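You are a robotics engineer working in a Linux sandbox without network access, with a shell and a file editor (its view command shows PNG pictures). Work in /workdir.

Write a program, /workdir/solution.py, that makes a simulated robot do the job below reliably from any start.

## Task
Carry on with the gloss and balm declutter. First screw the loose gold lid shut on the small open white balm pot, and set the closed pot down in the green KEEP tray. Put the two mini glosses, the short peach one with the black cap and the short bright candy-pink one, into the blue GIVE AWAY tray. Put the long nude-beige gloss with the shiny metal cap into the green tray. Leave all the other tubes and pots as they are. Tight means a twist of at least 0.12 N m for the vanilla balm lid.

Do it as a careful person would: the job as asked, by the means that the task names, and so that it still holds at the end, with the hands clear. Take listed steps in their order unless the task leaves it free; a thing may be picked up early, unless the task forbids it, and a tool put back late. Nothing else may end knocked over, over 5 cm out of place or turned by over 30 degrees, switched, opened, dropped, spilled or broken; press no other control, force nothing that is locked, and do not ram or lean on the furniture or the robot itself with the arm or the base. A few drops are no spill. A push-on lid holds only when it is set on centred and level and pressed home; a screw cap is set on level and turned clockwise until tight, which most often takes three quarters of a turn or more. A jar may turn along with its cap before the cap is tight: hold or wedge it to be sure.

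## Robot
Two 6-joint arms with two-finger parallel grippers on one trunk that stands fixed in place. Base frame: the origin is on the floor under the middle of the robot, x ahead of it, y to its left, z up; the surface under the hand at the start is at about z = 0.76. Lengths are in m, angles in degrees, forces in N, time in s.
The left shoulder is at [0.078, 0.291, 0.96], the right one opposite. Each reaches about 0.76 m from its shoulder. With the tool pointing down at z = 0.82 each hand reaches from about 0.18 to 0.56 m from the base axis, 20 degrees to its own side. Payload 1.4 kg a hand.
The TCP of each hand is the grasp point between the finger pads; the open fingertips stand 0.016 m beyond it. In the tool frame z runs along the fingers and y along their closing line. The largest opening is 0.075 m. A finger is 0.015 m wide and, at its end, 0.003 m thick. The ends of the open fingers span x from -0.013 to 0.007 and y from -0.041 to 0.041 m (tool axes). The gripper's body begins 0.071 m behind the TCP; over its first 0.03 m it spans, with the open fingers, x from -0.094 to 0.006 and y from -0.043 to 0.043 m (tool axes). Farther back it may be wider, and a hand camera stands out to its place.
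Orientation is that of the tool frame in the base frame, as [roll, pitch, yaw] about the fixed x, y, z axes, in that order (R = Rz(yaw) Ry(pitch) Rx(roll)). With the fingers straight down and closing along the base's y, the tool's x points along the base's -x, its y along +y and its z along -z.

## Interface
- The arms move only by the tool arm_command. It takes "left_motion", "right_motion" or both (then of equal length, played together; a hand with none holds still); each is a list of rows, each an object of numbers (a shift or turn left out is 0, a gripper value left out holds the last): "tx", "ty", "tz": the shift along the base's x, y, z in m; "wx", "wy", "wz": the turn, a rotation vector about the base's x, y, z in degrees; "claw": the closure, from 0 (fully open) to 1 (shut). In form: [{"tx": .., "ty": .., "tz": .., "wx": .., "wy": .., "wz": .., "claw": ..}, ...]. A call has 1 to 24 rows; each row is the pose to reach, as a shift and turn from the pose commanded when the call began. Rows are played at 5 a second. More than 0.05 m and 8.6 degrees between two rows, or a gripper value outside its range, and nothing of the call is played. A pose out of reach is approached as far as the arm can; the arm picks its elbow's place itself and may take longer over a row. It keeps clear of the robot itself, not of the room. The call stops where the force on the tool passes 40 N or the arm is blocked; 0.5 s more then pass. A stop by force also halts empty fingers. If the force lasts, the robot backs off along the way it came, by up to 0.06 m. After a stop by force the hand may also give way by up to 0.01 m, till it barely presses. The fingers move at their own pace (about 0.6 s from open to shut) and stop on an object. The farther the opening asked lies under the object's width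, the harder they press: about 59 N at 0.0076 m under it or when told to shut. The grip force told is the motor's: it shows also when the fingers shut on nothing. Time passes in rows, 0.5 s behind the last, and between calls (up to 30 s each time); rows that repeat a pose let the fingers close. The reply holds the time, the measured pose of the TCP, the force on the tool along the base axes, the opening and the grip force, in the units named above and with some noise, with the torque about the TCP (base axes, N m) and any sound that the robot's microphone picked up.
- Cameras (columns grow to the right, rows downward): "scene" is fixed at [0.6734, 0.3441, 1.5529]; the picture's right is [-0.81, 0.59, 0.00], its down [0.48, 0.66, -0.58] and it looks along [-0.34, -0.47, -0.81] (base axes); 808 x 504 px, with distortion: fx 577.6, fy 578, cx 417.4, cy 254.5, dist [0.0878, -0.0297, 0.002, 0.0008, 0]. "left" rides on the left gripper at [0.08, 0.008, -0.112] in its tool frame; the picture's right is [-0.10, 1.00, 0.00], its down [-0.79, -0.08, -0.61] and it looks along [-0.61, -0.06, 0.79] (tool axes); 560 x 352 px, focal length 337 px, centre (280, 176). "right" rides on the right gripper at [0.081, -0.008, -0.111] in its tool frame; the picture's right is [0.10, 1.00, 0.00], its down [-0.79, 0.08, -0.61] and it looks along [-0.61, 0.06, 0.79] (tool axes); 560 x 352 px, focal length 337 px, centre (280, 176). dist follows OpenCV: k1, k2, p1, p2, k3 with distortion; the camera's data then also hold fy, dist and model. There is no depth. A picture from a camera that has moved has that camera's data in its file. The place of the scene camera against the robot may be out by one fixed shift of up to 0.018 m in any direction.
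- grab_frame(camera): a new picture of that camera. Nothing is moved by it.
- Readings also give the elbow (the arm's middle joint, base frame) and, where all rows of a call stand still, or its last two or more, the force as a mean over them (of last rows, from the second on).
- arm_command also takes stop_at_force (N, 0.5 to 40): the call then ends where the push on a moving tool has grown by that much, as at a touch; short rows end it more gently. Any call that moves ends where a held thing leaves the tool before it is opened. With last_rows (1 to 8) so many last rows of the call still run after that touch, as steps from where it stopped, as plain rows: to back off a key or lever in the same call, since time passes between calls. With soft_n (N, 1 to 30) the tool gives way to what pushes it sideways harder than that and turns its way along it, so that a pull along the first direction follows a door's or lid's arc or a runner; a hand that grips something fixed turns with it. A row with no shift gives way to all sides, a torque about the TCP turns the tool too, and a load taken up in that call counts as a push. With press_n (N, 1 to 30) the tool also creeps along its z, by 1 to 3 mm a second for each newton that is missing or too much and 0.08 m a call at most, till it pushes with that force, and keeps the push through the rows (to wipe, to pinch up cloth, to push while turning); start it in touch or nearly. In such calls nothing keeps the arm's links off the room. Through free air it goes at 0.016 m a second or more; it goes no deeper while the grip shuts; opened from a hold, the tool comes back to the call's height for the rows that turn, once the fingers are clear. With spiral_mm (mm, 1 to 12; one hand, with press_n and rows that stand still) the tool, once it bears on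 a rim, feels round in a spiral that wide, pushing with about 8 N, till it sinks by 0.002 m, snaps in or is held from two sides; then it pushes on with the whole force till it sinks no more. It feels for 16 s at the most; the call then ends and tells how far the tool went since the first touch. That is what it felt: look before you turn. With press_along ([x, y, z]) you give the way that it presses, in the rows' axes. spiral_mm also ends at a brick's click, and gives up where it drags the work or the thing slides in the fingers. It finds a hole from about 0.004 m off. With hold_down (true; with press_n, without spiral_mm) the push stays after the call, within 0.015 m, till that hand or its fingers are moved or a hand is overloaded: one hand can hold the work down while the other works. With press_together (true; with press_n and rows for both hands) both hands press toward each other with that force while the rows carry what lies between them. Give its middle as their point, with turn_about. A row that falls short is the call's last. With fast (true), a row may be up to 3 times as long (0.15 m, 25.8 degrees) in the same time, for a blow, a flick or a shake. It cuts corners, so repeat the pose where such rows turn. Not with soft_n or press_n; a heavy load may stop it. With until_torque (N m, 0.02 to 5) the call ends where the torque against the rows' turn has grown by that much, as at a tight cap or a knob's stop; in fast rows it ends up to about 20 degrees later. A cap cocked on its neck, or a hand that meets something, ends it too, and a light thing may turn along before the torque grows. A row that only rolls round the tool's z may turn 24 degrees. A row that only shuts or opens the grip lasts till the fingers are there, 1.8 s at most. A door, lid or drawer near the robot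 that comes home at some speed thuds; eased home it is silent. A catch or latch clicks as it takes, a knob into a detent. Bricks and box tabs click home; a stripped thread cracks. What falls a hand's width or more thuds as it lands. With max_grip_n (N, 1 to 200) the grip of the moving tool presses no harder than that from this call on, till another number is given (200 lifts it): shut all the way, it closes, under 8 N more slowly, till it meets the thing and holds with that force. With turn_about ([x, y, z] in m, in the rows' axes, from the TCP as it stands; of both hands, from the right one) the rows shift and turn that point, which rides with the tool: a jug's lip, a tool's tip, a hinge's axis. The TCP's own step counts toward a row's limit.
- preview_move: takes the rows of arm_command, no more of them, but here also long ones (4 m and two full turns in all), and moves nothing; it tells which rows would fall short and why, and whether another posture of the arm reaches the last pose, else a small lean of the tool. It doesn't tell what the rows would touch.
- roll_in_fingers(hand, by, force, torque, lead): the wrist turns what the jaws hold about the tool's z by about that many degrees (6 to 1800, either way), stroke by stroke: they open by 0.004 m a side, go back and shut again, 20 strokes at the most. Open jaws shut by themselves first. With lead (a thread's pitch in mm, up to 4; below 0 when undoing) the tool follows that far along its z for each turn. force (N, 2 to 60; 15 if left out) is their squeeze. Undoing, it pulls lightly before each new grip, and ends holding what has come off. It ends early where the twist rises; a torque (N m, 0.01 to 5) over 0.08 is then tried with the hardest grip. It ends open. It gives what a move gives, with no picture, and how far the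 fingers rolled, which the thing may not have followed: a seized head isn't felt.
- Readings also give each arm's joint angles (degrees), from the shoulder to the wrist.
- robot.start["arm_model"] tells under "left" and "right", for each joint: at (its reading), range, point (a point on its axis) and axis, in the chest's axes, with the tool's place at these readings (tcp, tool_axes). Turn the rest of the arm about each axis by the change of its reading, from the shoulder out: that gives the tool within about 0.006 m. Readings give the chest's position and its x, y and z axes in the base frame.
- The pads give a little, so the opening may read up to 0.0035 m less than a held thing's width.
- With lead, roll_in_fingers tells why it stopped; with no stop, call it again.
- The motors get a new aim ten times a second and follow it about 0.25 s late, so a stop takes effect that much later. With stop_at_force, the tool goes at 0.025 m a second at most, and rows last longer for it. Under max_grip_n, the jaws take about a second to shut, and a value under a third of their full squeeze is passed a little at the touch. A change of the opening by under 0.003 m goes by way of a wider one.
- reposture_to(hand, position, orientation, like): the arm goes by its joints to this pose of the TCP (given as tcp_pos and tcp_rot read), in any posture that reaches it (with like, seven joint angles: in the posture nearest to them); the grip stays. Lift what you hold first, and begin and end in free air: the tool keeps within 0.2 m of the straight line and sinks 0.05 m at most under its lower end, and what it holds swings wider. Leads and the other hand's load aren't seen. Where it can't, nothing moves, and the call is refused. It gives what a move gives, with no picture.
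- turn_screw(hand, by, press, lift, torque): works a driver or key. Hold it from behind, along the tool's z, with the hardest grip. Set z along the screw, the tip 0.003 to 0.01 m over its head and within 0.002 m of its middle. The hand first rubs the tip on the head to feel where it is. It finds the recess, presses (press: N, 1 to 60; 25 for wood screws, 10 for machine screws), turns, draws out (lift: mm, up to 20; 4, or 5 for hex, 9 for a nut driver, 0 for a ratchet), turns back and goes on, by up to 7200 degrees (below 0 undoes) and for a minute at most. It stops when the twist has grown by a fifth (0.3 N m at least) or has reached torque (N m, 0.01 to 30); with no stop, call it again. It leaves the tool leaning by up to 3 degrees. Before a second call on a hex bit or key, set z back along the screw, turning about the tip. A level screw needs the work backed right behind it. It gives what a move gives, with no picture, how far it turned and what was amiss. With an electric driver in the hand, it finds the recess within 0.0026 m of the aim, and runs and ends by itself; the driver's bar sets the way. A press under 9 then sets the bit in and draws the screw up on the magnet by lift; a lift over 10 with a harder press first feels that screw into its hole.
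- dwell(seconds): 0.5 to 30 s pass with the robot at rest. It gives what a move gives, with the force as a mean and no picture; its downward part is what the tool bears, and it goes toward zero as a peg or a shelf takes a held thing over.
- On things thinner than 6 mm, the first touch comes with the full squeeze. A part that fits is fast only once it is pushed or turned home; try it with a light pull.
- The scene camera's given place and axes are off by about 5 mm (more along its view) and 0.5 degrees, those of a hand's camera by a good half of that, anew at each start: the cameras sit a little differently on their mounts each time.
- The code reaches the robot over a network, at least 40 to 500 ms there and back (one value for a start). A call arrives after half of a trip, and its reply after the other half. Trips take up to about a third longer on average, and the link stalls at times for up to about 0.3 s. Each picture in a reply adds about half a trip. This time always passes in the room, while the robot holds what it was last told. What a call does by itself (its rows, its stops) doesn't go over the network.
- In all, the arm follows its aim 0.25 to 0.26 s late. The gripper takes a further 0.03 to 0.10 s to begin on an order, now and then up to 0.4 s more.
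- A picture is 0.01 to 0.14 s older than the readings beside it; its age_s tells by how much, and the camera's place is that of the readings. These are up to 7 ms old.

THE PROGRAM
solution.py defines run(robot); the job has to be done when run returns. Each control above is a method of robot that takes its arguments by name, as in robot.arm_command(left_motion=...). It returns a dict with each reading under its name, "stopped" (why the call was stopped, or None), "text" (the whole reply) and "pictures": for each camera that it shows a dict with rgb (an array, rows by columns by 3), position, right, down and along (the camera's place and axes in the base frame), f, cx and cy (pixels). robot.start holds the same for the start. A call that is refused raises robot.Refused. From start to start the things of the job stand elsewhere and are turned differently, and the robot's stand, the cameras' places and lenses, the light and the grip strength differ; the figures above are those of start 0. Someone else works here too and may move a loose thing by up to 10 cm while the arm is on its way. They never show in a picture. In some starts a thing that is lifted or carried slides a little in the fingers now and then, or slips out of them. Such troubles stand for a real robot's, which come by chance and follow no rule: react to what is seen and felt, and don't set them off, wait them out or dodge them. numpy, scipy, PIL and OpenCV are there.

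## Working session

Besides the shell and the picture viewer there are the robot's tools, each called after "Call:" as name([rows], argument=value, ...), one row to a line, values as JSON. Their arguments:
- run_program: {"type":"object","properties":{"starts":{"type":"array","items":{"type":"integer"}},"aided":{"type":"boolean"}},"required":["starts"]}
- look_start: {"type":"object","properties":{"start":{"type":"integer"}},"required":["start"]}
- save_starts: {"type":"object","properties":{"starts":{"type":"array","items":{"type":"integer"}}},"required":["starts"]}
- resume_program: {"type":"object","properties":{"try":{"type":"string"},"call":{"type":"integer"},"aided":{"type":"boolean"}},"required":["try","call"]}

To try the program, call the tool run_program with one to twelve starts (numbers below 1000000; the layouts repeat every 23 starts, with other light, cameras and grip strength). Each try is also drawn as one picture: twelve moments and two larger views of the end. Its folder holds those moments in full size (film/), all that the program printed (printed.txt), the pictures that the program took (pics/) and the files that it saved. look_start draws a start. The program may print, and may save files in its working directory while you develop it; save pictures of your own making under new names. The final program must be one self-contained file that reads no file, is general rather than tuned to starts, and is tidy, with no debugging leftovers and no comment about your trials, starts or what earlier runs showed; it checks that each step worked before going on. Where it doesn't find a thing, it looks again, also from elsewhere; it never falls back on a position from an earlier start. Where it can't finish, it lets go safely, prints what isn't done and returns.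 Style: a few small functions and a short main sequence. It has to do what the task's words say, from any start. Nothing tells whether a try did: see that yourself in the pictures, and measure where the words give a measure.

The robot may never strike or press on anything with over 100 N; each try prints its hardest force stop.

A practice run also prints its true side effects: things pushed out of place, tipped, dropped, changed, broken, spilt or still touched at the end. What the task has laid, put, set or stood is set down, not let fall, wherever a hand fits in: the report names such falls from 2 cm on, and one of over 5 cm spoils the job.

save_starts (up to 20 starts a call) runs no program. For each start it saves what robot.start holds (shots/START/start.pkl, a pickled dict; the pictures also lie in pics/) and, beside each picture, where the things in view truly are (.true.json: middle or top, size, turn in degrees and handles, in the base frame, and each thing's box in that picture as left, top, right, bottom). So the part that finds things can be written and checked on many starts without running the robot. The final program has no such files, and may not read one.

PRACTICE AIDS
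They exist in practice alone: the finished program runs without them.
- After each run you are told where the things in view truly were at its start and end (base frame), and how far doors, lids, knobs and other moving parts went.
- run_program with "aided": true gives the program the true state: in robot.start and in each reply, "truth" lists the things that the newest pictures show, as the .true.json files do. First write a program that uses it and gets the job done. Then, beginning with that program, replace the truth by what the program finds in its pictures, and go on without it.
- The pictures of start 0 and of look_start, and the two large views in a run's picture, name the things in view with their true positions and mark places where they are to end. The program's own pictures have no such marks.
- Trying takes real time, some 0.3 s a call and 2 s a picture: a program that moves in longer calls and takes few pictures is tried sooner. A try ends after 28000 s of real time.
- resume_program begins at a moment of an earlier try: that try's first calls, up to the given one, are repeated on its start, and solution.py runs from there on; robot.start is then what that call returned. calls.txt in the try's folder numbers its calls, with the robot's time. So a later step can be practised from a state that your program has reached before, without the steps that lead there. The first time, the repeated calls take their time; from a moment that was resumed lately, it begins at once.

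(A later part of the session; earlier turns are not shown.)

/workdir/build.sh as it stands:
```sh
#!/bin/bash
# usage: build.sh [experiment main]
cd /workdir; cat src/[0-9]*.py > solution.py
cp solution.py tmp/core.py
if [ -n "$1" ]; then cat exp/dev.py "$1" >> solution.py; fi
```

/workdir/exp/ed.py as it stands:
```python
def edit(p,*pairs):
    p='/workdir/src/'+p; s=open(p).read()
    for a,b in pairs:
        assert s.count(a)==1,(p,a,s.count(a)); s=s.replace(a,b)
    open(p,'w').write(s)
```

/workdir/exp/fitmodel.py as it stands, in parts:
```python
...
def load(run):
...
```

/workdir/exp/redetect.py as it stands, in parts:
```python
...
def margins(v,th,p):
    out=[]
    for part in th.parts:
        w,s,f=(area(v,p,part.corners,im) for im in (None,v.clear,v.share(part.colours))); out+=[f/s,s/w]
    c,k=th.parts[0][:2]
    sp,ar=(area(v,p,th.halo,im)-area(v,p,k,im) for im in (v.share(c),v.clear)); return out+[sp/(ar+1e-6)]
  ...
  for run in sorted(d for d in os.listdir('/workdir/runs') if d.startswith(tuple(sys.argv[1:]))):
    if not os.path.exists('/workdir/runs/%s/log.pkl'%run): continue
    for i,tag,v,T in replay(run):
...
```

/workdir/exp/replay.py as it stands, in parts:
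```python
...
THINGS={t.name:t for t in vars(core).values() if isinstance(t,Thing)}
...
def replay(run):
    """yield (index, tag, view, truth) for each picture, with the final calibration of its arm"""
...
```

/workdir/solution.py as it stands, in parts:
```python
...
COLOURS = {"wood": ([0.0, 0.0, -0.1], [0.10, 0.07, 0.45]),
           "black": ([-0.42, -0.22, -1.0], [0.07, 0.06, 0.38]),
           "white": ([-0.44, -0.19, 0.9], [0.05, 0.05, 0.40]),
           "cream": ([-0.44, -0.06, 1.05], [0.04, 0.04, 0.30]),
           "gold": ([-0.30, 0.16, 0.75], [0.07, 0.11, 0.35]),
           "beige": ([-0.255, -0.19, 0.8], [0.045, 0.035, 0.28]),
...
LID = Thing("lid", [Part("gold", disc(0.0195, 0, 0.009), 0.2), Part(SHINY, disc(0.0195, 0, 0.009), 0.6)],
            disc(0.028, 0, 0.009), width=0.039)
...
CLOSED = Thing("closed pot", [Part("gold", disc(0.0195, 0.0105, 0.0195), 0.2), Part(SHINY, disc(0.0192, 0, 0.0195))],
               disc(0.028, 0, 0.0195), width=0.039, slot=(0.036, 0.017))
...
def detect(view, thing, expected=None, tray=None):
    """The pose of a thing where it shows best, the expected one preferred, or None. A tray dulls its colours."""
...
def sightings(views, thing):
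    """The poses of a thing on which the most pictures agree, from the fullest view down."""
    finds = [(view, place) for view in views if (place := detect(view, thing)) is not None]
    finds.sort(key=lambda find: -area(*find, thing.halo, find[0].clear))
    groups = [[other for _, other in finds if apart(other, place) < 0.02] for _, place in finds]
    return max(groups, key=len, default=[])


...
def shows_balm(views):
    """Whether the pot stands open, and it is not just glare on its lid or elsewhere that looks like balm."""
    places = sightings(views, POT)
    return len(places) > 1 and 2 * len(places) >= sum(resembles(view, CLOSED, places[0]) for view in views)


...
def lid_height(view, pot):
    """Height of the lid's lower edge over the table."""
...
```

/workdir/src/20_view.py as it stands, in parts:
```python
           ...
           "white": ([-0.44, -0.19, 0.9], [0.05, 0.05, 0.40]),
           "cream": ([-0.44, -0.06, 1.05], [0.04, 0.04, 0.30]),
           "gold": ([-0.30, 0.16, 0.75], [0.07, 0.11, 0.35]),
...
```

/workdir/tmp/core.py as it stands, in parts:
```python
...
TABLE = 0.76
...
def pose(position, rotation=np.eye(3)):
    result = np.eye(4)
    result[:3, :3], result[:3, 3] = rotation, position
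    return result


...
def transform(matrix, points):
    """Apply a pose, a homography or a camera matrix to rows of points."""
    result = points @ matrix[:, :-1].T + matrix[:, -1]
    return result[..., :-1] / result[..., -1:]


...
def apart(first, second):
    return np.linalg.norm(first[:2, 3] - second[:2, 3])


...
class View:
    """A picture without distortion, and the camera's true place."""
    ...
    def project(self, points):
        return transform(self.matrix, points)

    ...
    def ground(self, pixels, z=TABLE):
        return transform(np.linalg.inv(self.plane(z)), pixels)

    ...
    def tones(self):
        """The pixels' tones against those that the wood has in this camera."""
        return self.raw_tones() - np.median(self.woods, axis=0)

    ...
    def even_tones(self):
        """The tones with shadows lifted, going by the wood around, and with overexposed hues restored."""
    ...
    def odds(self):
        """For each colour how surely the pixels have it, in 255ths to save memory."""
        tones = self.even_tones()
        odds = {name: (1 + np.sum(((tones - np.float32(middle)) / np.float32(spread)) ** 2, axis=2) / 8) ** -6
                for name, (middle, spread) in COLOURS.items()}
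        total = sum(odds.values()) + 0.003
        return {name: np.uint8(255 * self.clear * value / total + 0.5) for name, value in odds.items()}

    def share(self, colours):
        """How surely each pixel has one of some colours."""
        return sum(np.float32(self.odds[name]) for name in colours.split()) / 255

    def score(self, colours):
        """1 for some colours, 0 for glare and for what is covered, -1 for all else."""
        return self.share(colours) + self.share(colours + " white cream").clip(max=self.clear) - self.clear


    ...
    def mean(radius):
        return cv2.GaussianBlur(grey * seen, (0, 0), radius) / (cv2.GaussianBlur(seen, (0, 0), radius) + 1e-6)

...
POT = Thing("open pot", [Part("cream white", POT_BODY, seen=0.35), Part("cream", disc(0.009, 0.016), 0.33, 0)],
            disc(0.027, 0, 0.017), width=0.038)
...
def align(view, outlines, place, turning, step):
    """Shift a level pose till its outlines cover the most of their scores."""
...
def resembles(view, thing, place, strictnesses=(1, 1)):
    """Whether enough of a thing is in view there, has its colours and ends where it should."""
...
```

View /workdir/tmp/m.png

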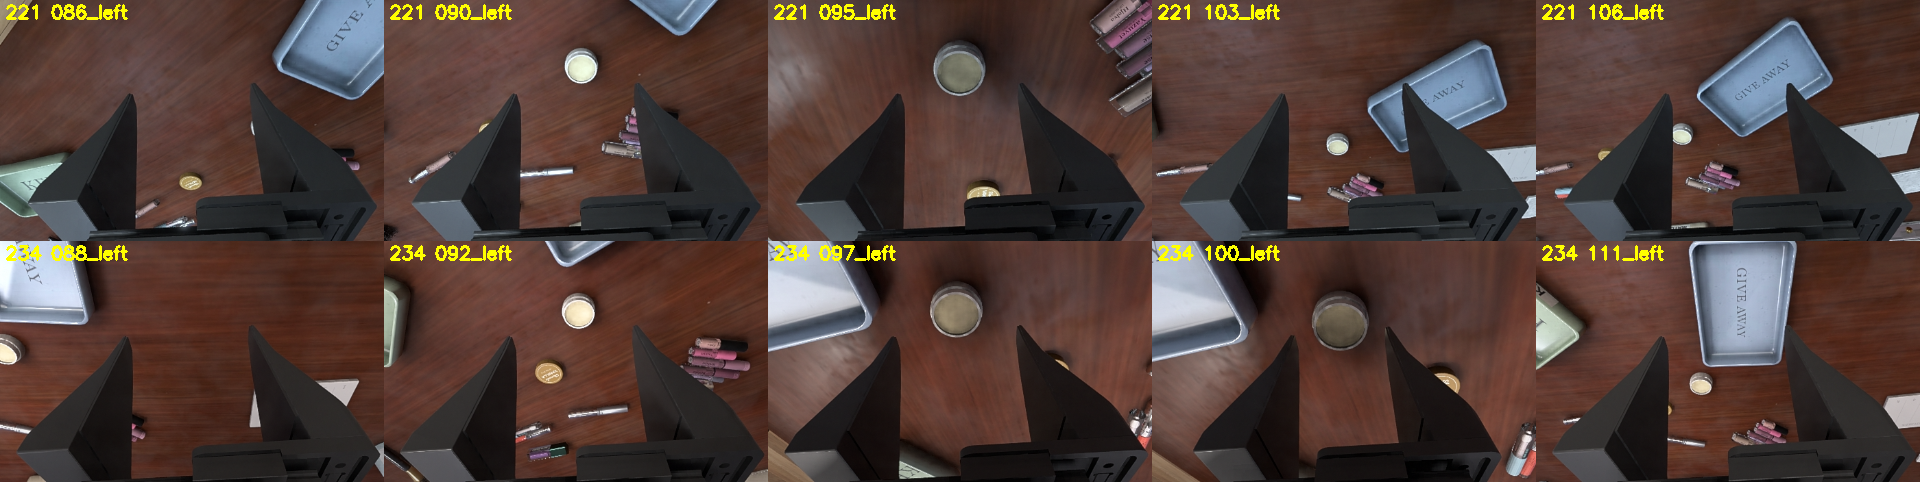

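```bash
cd /workdir/exp; cat > shade.py <<'E'
# tones of the pot in two shaded pictures of unlogged tries
import sys,json,glob,cv2,numpy as np
sys.path.insert(0,'/workdir/tmp')
from core import *
from redetect import margins
def picture(f):
    d=json.load(open(f[:-3]+'json')); d['rgb']=cv2.imread(f)[...,::-1].copy(); return d
def views(run,n,side='left'):
    woods=[]
    for f in sorted(glob.glob('/workdir/runs/%s/pics/*_%s.png'%(run,side)))[1:]:
        v=View(picture(f)); woods.append(v.woods[0]); v.woods=list(woods)
        if int(f.split('/')[-1][:3])==n: return v
CASES=[('052_start221',95,(279,99)),('052_start234',97,(275,101)),('052_start234',100,(274,116))]
if __name__=='__main__':
  ims=[]
  for run,n,px in CASES:
    v=views(run,n); b=pose([*v.ground(np.array(px,float),TABLE+0.009),TABLE])
    outl=[(np.cumsum(v.score(part.colours),axis=1),part.corners) for part in POT.parts]
    s,q=align(v,outl,b,(),0.0065); print(run,n,round(s),'shift %.1f'%(1000*apart(q,b)),resembles(v,POT,q),np.array(margins(v,POT,q)).round(2),np.array(margins(v,POT,b)).round(2))
    for part in POT.parts:
        m=np.zeros(v.rgb.shape[:2],np.uint8); cv2.fillConvexPoly(m,cv2.convexHull(np.int32(v.project(transform(b,part.corners)))),1)
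        print('   raw',np.percentile(v.tones()[m>0],[10,50,90],axis=0).round(2).T.tolist(),'even',np.percentile(v.even_tones()[m>0][:,2],[10,50,90]).round(2),{k:round(float(o[m>0].mean()/255),2) for k,o in v.odds.items() if o[m>0].mean()>10})
    c=(slice(20,200),slice(180,380))
    ims.append(np.hstack([v.rgb[c][...,::-1],np.uint8(np.clip(128+100*v.tones()[c][...,[2]*3],0,255)),np.uint8(np.clip(128+100*v.even_tones()[c][...,[2]*3],0,255)),np.uint8(255*np.dstack([v.share('white'),v.share('cream'),v.share('wood')*0.5])[c])]))
  cv2.imwrite('/workdir/tmp/m.png',cv2.resize(np.vstack(ims),None,fx=1.5,fy=1.5))
E
python3 shade.py
```

```text
052_start221 95 1857 shift 1.8 False [0.58 1.   0.32 1.   0.  ] [0.55 1.   0.35 1.   0.03]
   raw [[-0.43, -0.4, -0.31], [-0.2, -0.02, 0.0], [-0.37, 0.5, 0.64]] even [0.08 0.6  1.1 ] {'wood': 0.07, 'white': 0.3, 'cream': 0.24, 'gold': 0.3}
   raw [[-0.4, -0.39, -0.39], [-0.01, -0.0, 0.0], [0.49, 0.53, 0.6]] even [0.5  0.6  0.97] {'cream': 0.36, 'gold': 0.59}
052_start234 97 4191 shift 1.8 True [0.79 1.   0.75 1.   0.03] [0.75 1.   0.77 1.   0.05]
   raw [[-0.45, -0.41, -0.35], [-0.21, -0.03, -0.01], [-0.15, 0.59, 0.72]] even [0.25 0.71 1.11] {'white': 0.3, 'cream': 0.45, 'gold': 0.13, 'beige': 0.04}
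   raw [[-0.42, -0.41, -0.41], [-0.03, -0.02, -0.01], [0.6, 0.65, 0.72]] even [0.65 0.76 0.95] {'cream': 0.77, 'gold': 0.19}
052_start234 100 1884 shift 2.0 True [0.56 1.   0.35 1.   0.03] [0.52 1.   0.4  1.   0.06]
   raw [[-0.43, -0.4, -0.31], [-0.2, -0.02, -0.01], [-0.36, 0.23, 0.48]] even [0.06 0.49 0.98] {'wood': 0.05, 'white': 0.26, 'cream': 0.25, 'gold': 0.28, 'beige': 0.07}
   raw [[-0.41, -0.4, -0.4], [-0.02, -0.01, -0.0], [0.18, 0.31, 0.43]] even [0.28 0.46 0.75] {'cream': 0.41, 'gold': 0.5}
```

View /workdir/tmp/m.png

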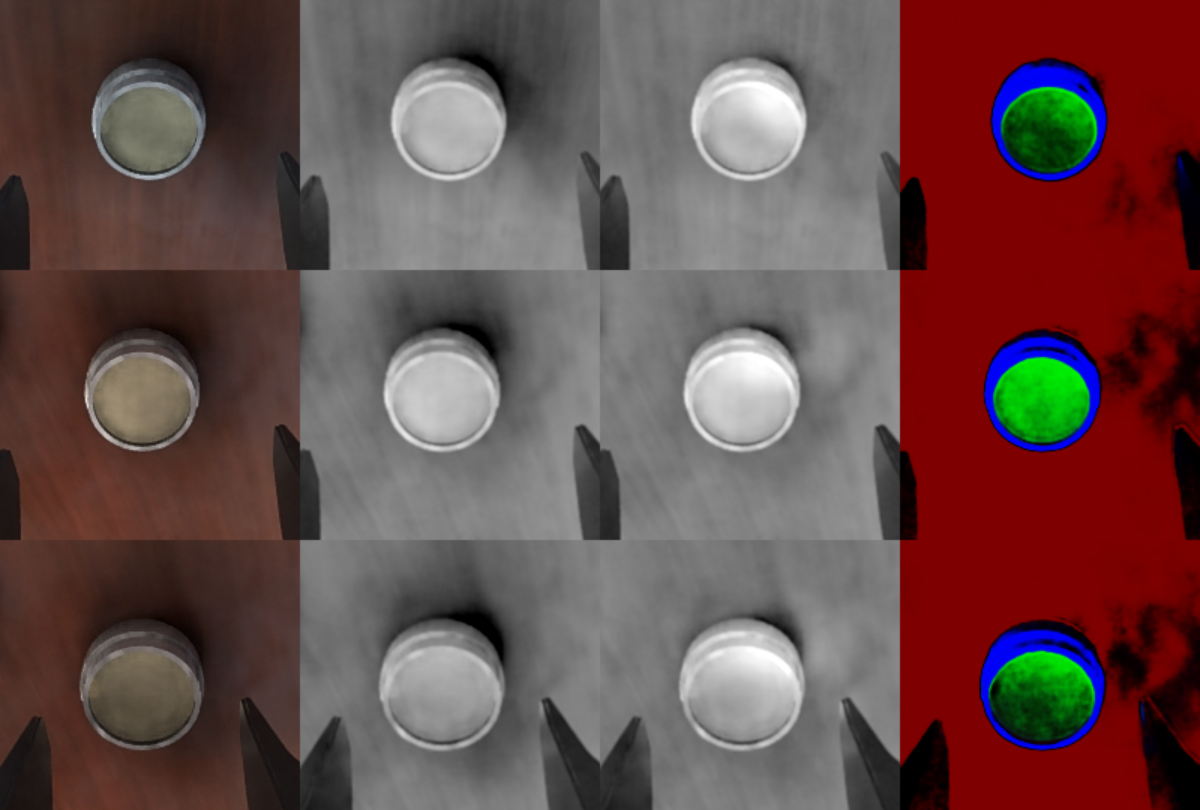

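```bash
cd /workdir; cp solution.py tmp/solution_052.py; cp -r src tmp/src_052; cd exp; cat > cream.py <<'E'
from redetect import *
import shade
V={'old':([-0.44,-0.06,1.05],[0.04,0.04,0.30]),'A':([-0.44,-0.06,0.95],[0.04,0.04,0.42]),'B':([-0.44,-0.06,0.9],[0.04,0.045,0.5])}
def use(k,v): core.COLOURS['cream']=V[k]; v.__dict__.pop('odds',None)
if sys.argv[1]=='cases':
    for run,n,px in shade.CASES:
        v=shade.views(run,n); b=pose([*v.ground(np.array(px,float),TABLE+0.009),TABLE])
        for k in V: use(k,v); q=detect(v,POT,b); print(run,n,k,q is not None,np.array(margins(v,POT,b if q is None else q))[[0,2]])
    sys.exit()
R={}
for run in sorted(d for d in os.listdir('/workdir/runs') if d.startswith(tuple(sys.argv[2:]))):
    if not os.path.exists('/workdir/runs/%s/log.pkl'%run): continue
    for i,tag,v,T in replay(run):
        if 'notes' not in tag or 'load' not in tag: continue
        name,p,b=tag['notes'][0]; th=THINGS[name]
        if b is None or th not in (POT,LID,CLOSED): continue
        ref=None
        for k in V:
            use(k,v); q=detect(v,th,b)
            if k=='old': ref=q
            if q is None: R.setdefault((name,k),[]).append([np.nan]*5); continue
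            m=margins(v,th,q); h=lid_height(v,q) if th is CLOSED and v.width<0.06 and v.tool[2,3]<TABLE+0.036 else np.nan
            R.setdefault((name,k),[]).append([m[0],m[2],1000*apart(q,ref) if ref is not None else 0,th is not POT and resembles(v,POT,q),1000*h])
        v.__dict__.pop('odds',None)
pickle.dump(R,open('/workdir/tmp/cream%s.pkl'%sys.argv[1],'wb'))
E
python3 cream.py cases; (python3 cream.py 1 040 042 044 > ../tmp/t1.txt 2>&1 &); timeout 540 python3 cream.py 2 039 048 051; ls ../tmp/cream*; cat ../tmp/t1.txt
```

```text
052_start221 95 old False [0.55 0.35]
052_start221 95 A True [0.67 0.47]
052_start221 95 B True [0.72 0.57]
052_start234 97 old True [0.79 0.75]
052_start234 97 A True [0.85 0.84]
052_start234 97 B True [0.87 0.87]
052_start234 100 old True [0.56 0.35]
052_start234 100 A True [0.7  0.64]
052_start234 100 B True [0.76 0.75]
../tmp/cream2.pkl
```

```bash
cd /workdir/exp; for i in $(seq 50); do [ -f ../tmp/cream1.pkl ] && break; sleep 10; done; python3 - <<'E'
import pickle,numpy as np,warnings
warnings.simplefilter('ignore')
A,B=(pickle.load(open('/workdir/tmp/cream%d.pkl'%i,'rb')) for i in (1,2))
R={k:np.array(A.get(k,[])+B.get(k,[]),float) for k in {**A,**B}}
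for (n,k),r in sorted(R.items(),key=lambda x:x[0][0]):
    dh=r[:,4]-R[n,'old'][:,4]
    print('%-10s %-3s n%d miss %d'%(n,k,len(r),np.isnan(r[:,0]).sum()),'fill1 min/p5 %.2f %.2f'%tuple(np.nanpercentile(r[:,0],[0,5])),'fill2 %.2f %.2f'%tuple(np.nanpercentile(r[:,1],[0,5])),'shift p95/max %.2f %.2f'%tuple(np.nanpercentile(r[:,2],[95,100])),'looks open %d'%np.nansum(r[:,3]),'dh',np.nanpercentile(dh,[0,5,50,95,100]).round(2) if n=='closed pot' else '')
E
```

```text
closed pot old n423 miss 1 fill1 min/p5 0.53 0.66 fill2 0.72 0.74 shift p95/max 0.00 0.00 looks open 0 dh [0. 0. 0. 0. 0.]
closed pot A   n423 miss 1 fill1 min/p5 0.52 0.66 fill2 0.72 0.74 shift p95/max 0.12 1.41 looks open 0 dh [-1.98 -0.14  0.    0.17  1.45]
closed pot B   n423 miss 1 fill1 min/p5 0.52 0.66 fill2 0.72 0.74 shift p95/max 0.26 1.62 looks open 0 dh [-1.19 -0.14  0.    0.14  3.83]
lid        old n114 miss 0 fill1 min/p5 0.74 0.78 fill2 0.85 0.87 shift p95/max 0.00 0.00 looks open 0 dh 
lid        A   n114 miss 0 fill1 min/p5 0.74 0.78 fill2 0.85 0.87 shift p95/max 0.00 0.06 looks open 0 dh 
lid        B   n114 miss 0 fill1 min/p5 0.74 0.78 fill2 0.85 0.87 shift p95/max 0.04 0.09 looks open 0 dh 
open pot   old n178 miss 2 fill1 min/p5 0.74 0.90 fill2 0.53 0.85 shift p95/max 0.00 0.00 looks open 0 dh 
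open pot   A   n178 miss 2 fill1 min/p5 0.80 0.91 fill2 0.52 0.87 shift p95/max 0.08 0.61 looks open 0 dh 
open pot   B   n178 miss 2 fill1 min/p5 0.82 0.91 fill2 0.56 0.87 shift p95/max 0.09 0.50 looks open 0 dh 
```

```bash
cd /workdir; cat src/[0-9]*.py > tmp/core_old.py; cd exp; python3 - <<'E'
from ed import edit
edit('20_view.py',('"cream": ([-0.44, -0.06, 1.05], [0.04, 0.04, 0.30])','"cream": ([-0.44, -0.06, 0.95], [0.04, 0.04, 0.42])'))
E
cd ..; ./build.sh; diff solution.py tmp/solution_052.py; cd exp; cat > cream2.py <<'E'
from redetect import *
V={'old':([-0.44,-0.06,1.05],[0.04,0.04,0.30]),'new':core.COLOURS['cream']}
def use(k,vs):
    core.COLOURS['cream']=V[k]
    for v in vs: v.__dict__.pop('odds',None)
n=w=0; S=[]
for run in sorted(d for d in os.listdir('/workdir/runs') if d.startswith(tuple(sys.argv[1:]))):
    if not os.path.exists('/workdir/runs/%s/log.pkl'%run): continue
    L=replay(run); views=[x[2] for x in L[:20]]; r={}
    for k in V: use(k,views); r[k]=(shows_balm(views),sightings(views,POT),sightings(views,LID))
    S.append((len(r['old'][1]),len(r['new'][1])))
    if r['old'][0]!=r['new'][0] or any(apart(r['old'][j][0],r['new'][j][0])>0.003 for j in(1,2)): print(run,'survey differs',r['old'][0],r['new'][0],[round(1000*apart(r['old'][j][0],r['new'][j][0])) for j in (1,2)])
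    use('new',views)
    for i,tag,v,T in L[20:]:
        if 'notes' not in tag or 'load' not in tag: continue
        name,p,b=tag['notes'][0]; th=THINGS[name]
        if b is None or th in (POT,LID,CLOSED): continue
        q={}
        for k in V: use(k,[v]); q[k]=detect(v,th,b)
        n+=1; use('new',[v])
        if (q['old'] is None)!=(q['new'] is None): print(run,tag['call'],name,'old',q['old'] is not None,'new',q['new'] is not None)
        elif q['old'] is not None:
            d=1000*apart(*q.values()); w=max(w,d)
            if d>2: print(run,tag['call'],name,'%.1f mm'%d)
print(n,'looks, worst %.1f mm'%w,'pot votes old/new',np.mean(S,0),np.min(S,0))
E
(python3 cream2.py 042 044 > ../tmp/t1.txt 2>&1 &); timeout 560 python3 cream2.py 039 048 051; sleep 5; cat ../tmp/t1.txt
```

```text
339c339
<            "cream": ([-0.44, -0.06, 0.95], [0.04, 0.04, 0.42]),
---
>            "cream": ([-0.44, -0.06, 1.05], [0.04, 0.04, 0.30]),
048_start121 347 green tray 4.8 mm
411 looks, worst 4.8 mm pot votes old/new [8.38 8.38] [5 5]
042_start102 survey differs True True [21, 0]
354 looks, worst 1.6 mm pot votes old/new [8.29 8.36] [4 4]
```

```bash
cd /workdir/exp; cat > one.py <<'E'
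from redetect import *
for i,tag,v,T in replay('042_start102')[:20]:
    p=detect(v,POT)
    if p is not None: print(tag['camera'],p[:2,3].round(3),end=' | ')
E
python3 one.py; echo; cd ..; ./build.sh; awk 'length>120' solution.py | wc -l; grep -c "Logged\|pickle" solution.py
```

```text
left [0.42 0.04] | left [0.42 0.04] | right [0.44 0.04] | right [0.44 0.04] | right [0.59 0.12] | right [0.44 0.04] | right [0.44 0.04] | right [0.44 0.04] | 
0
0
```

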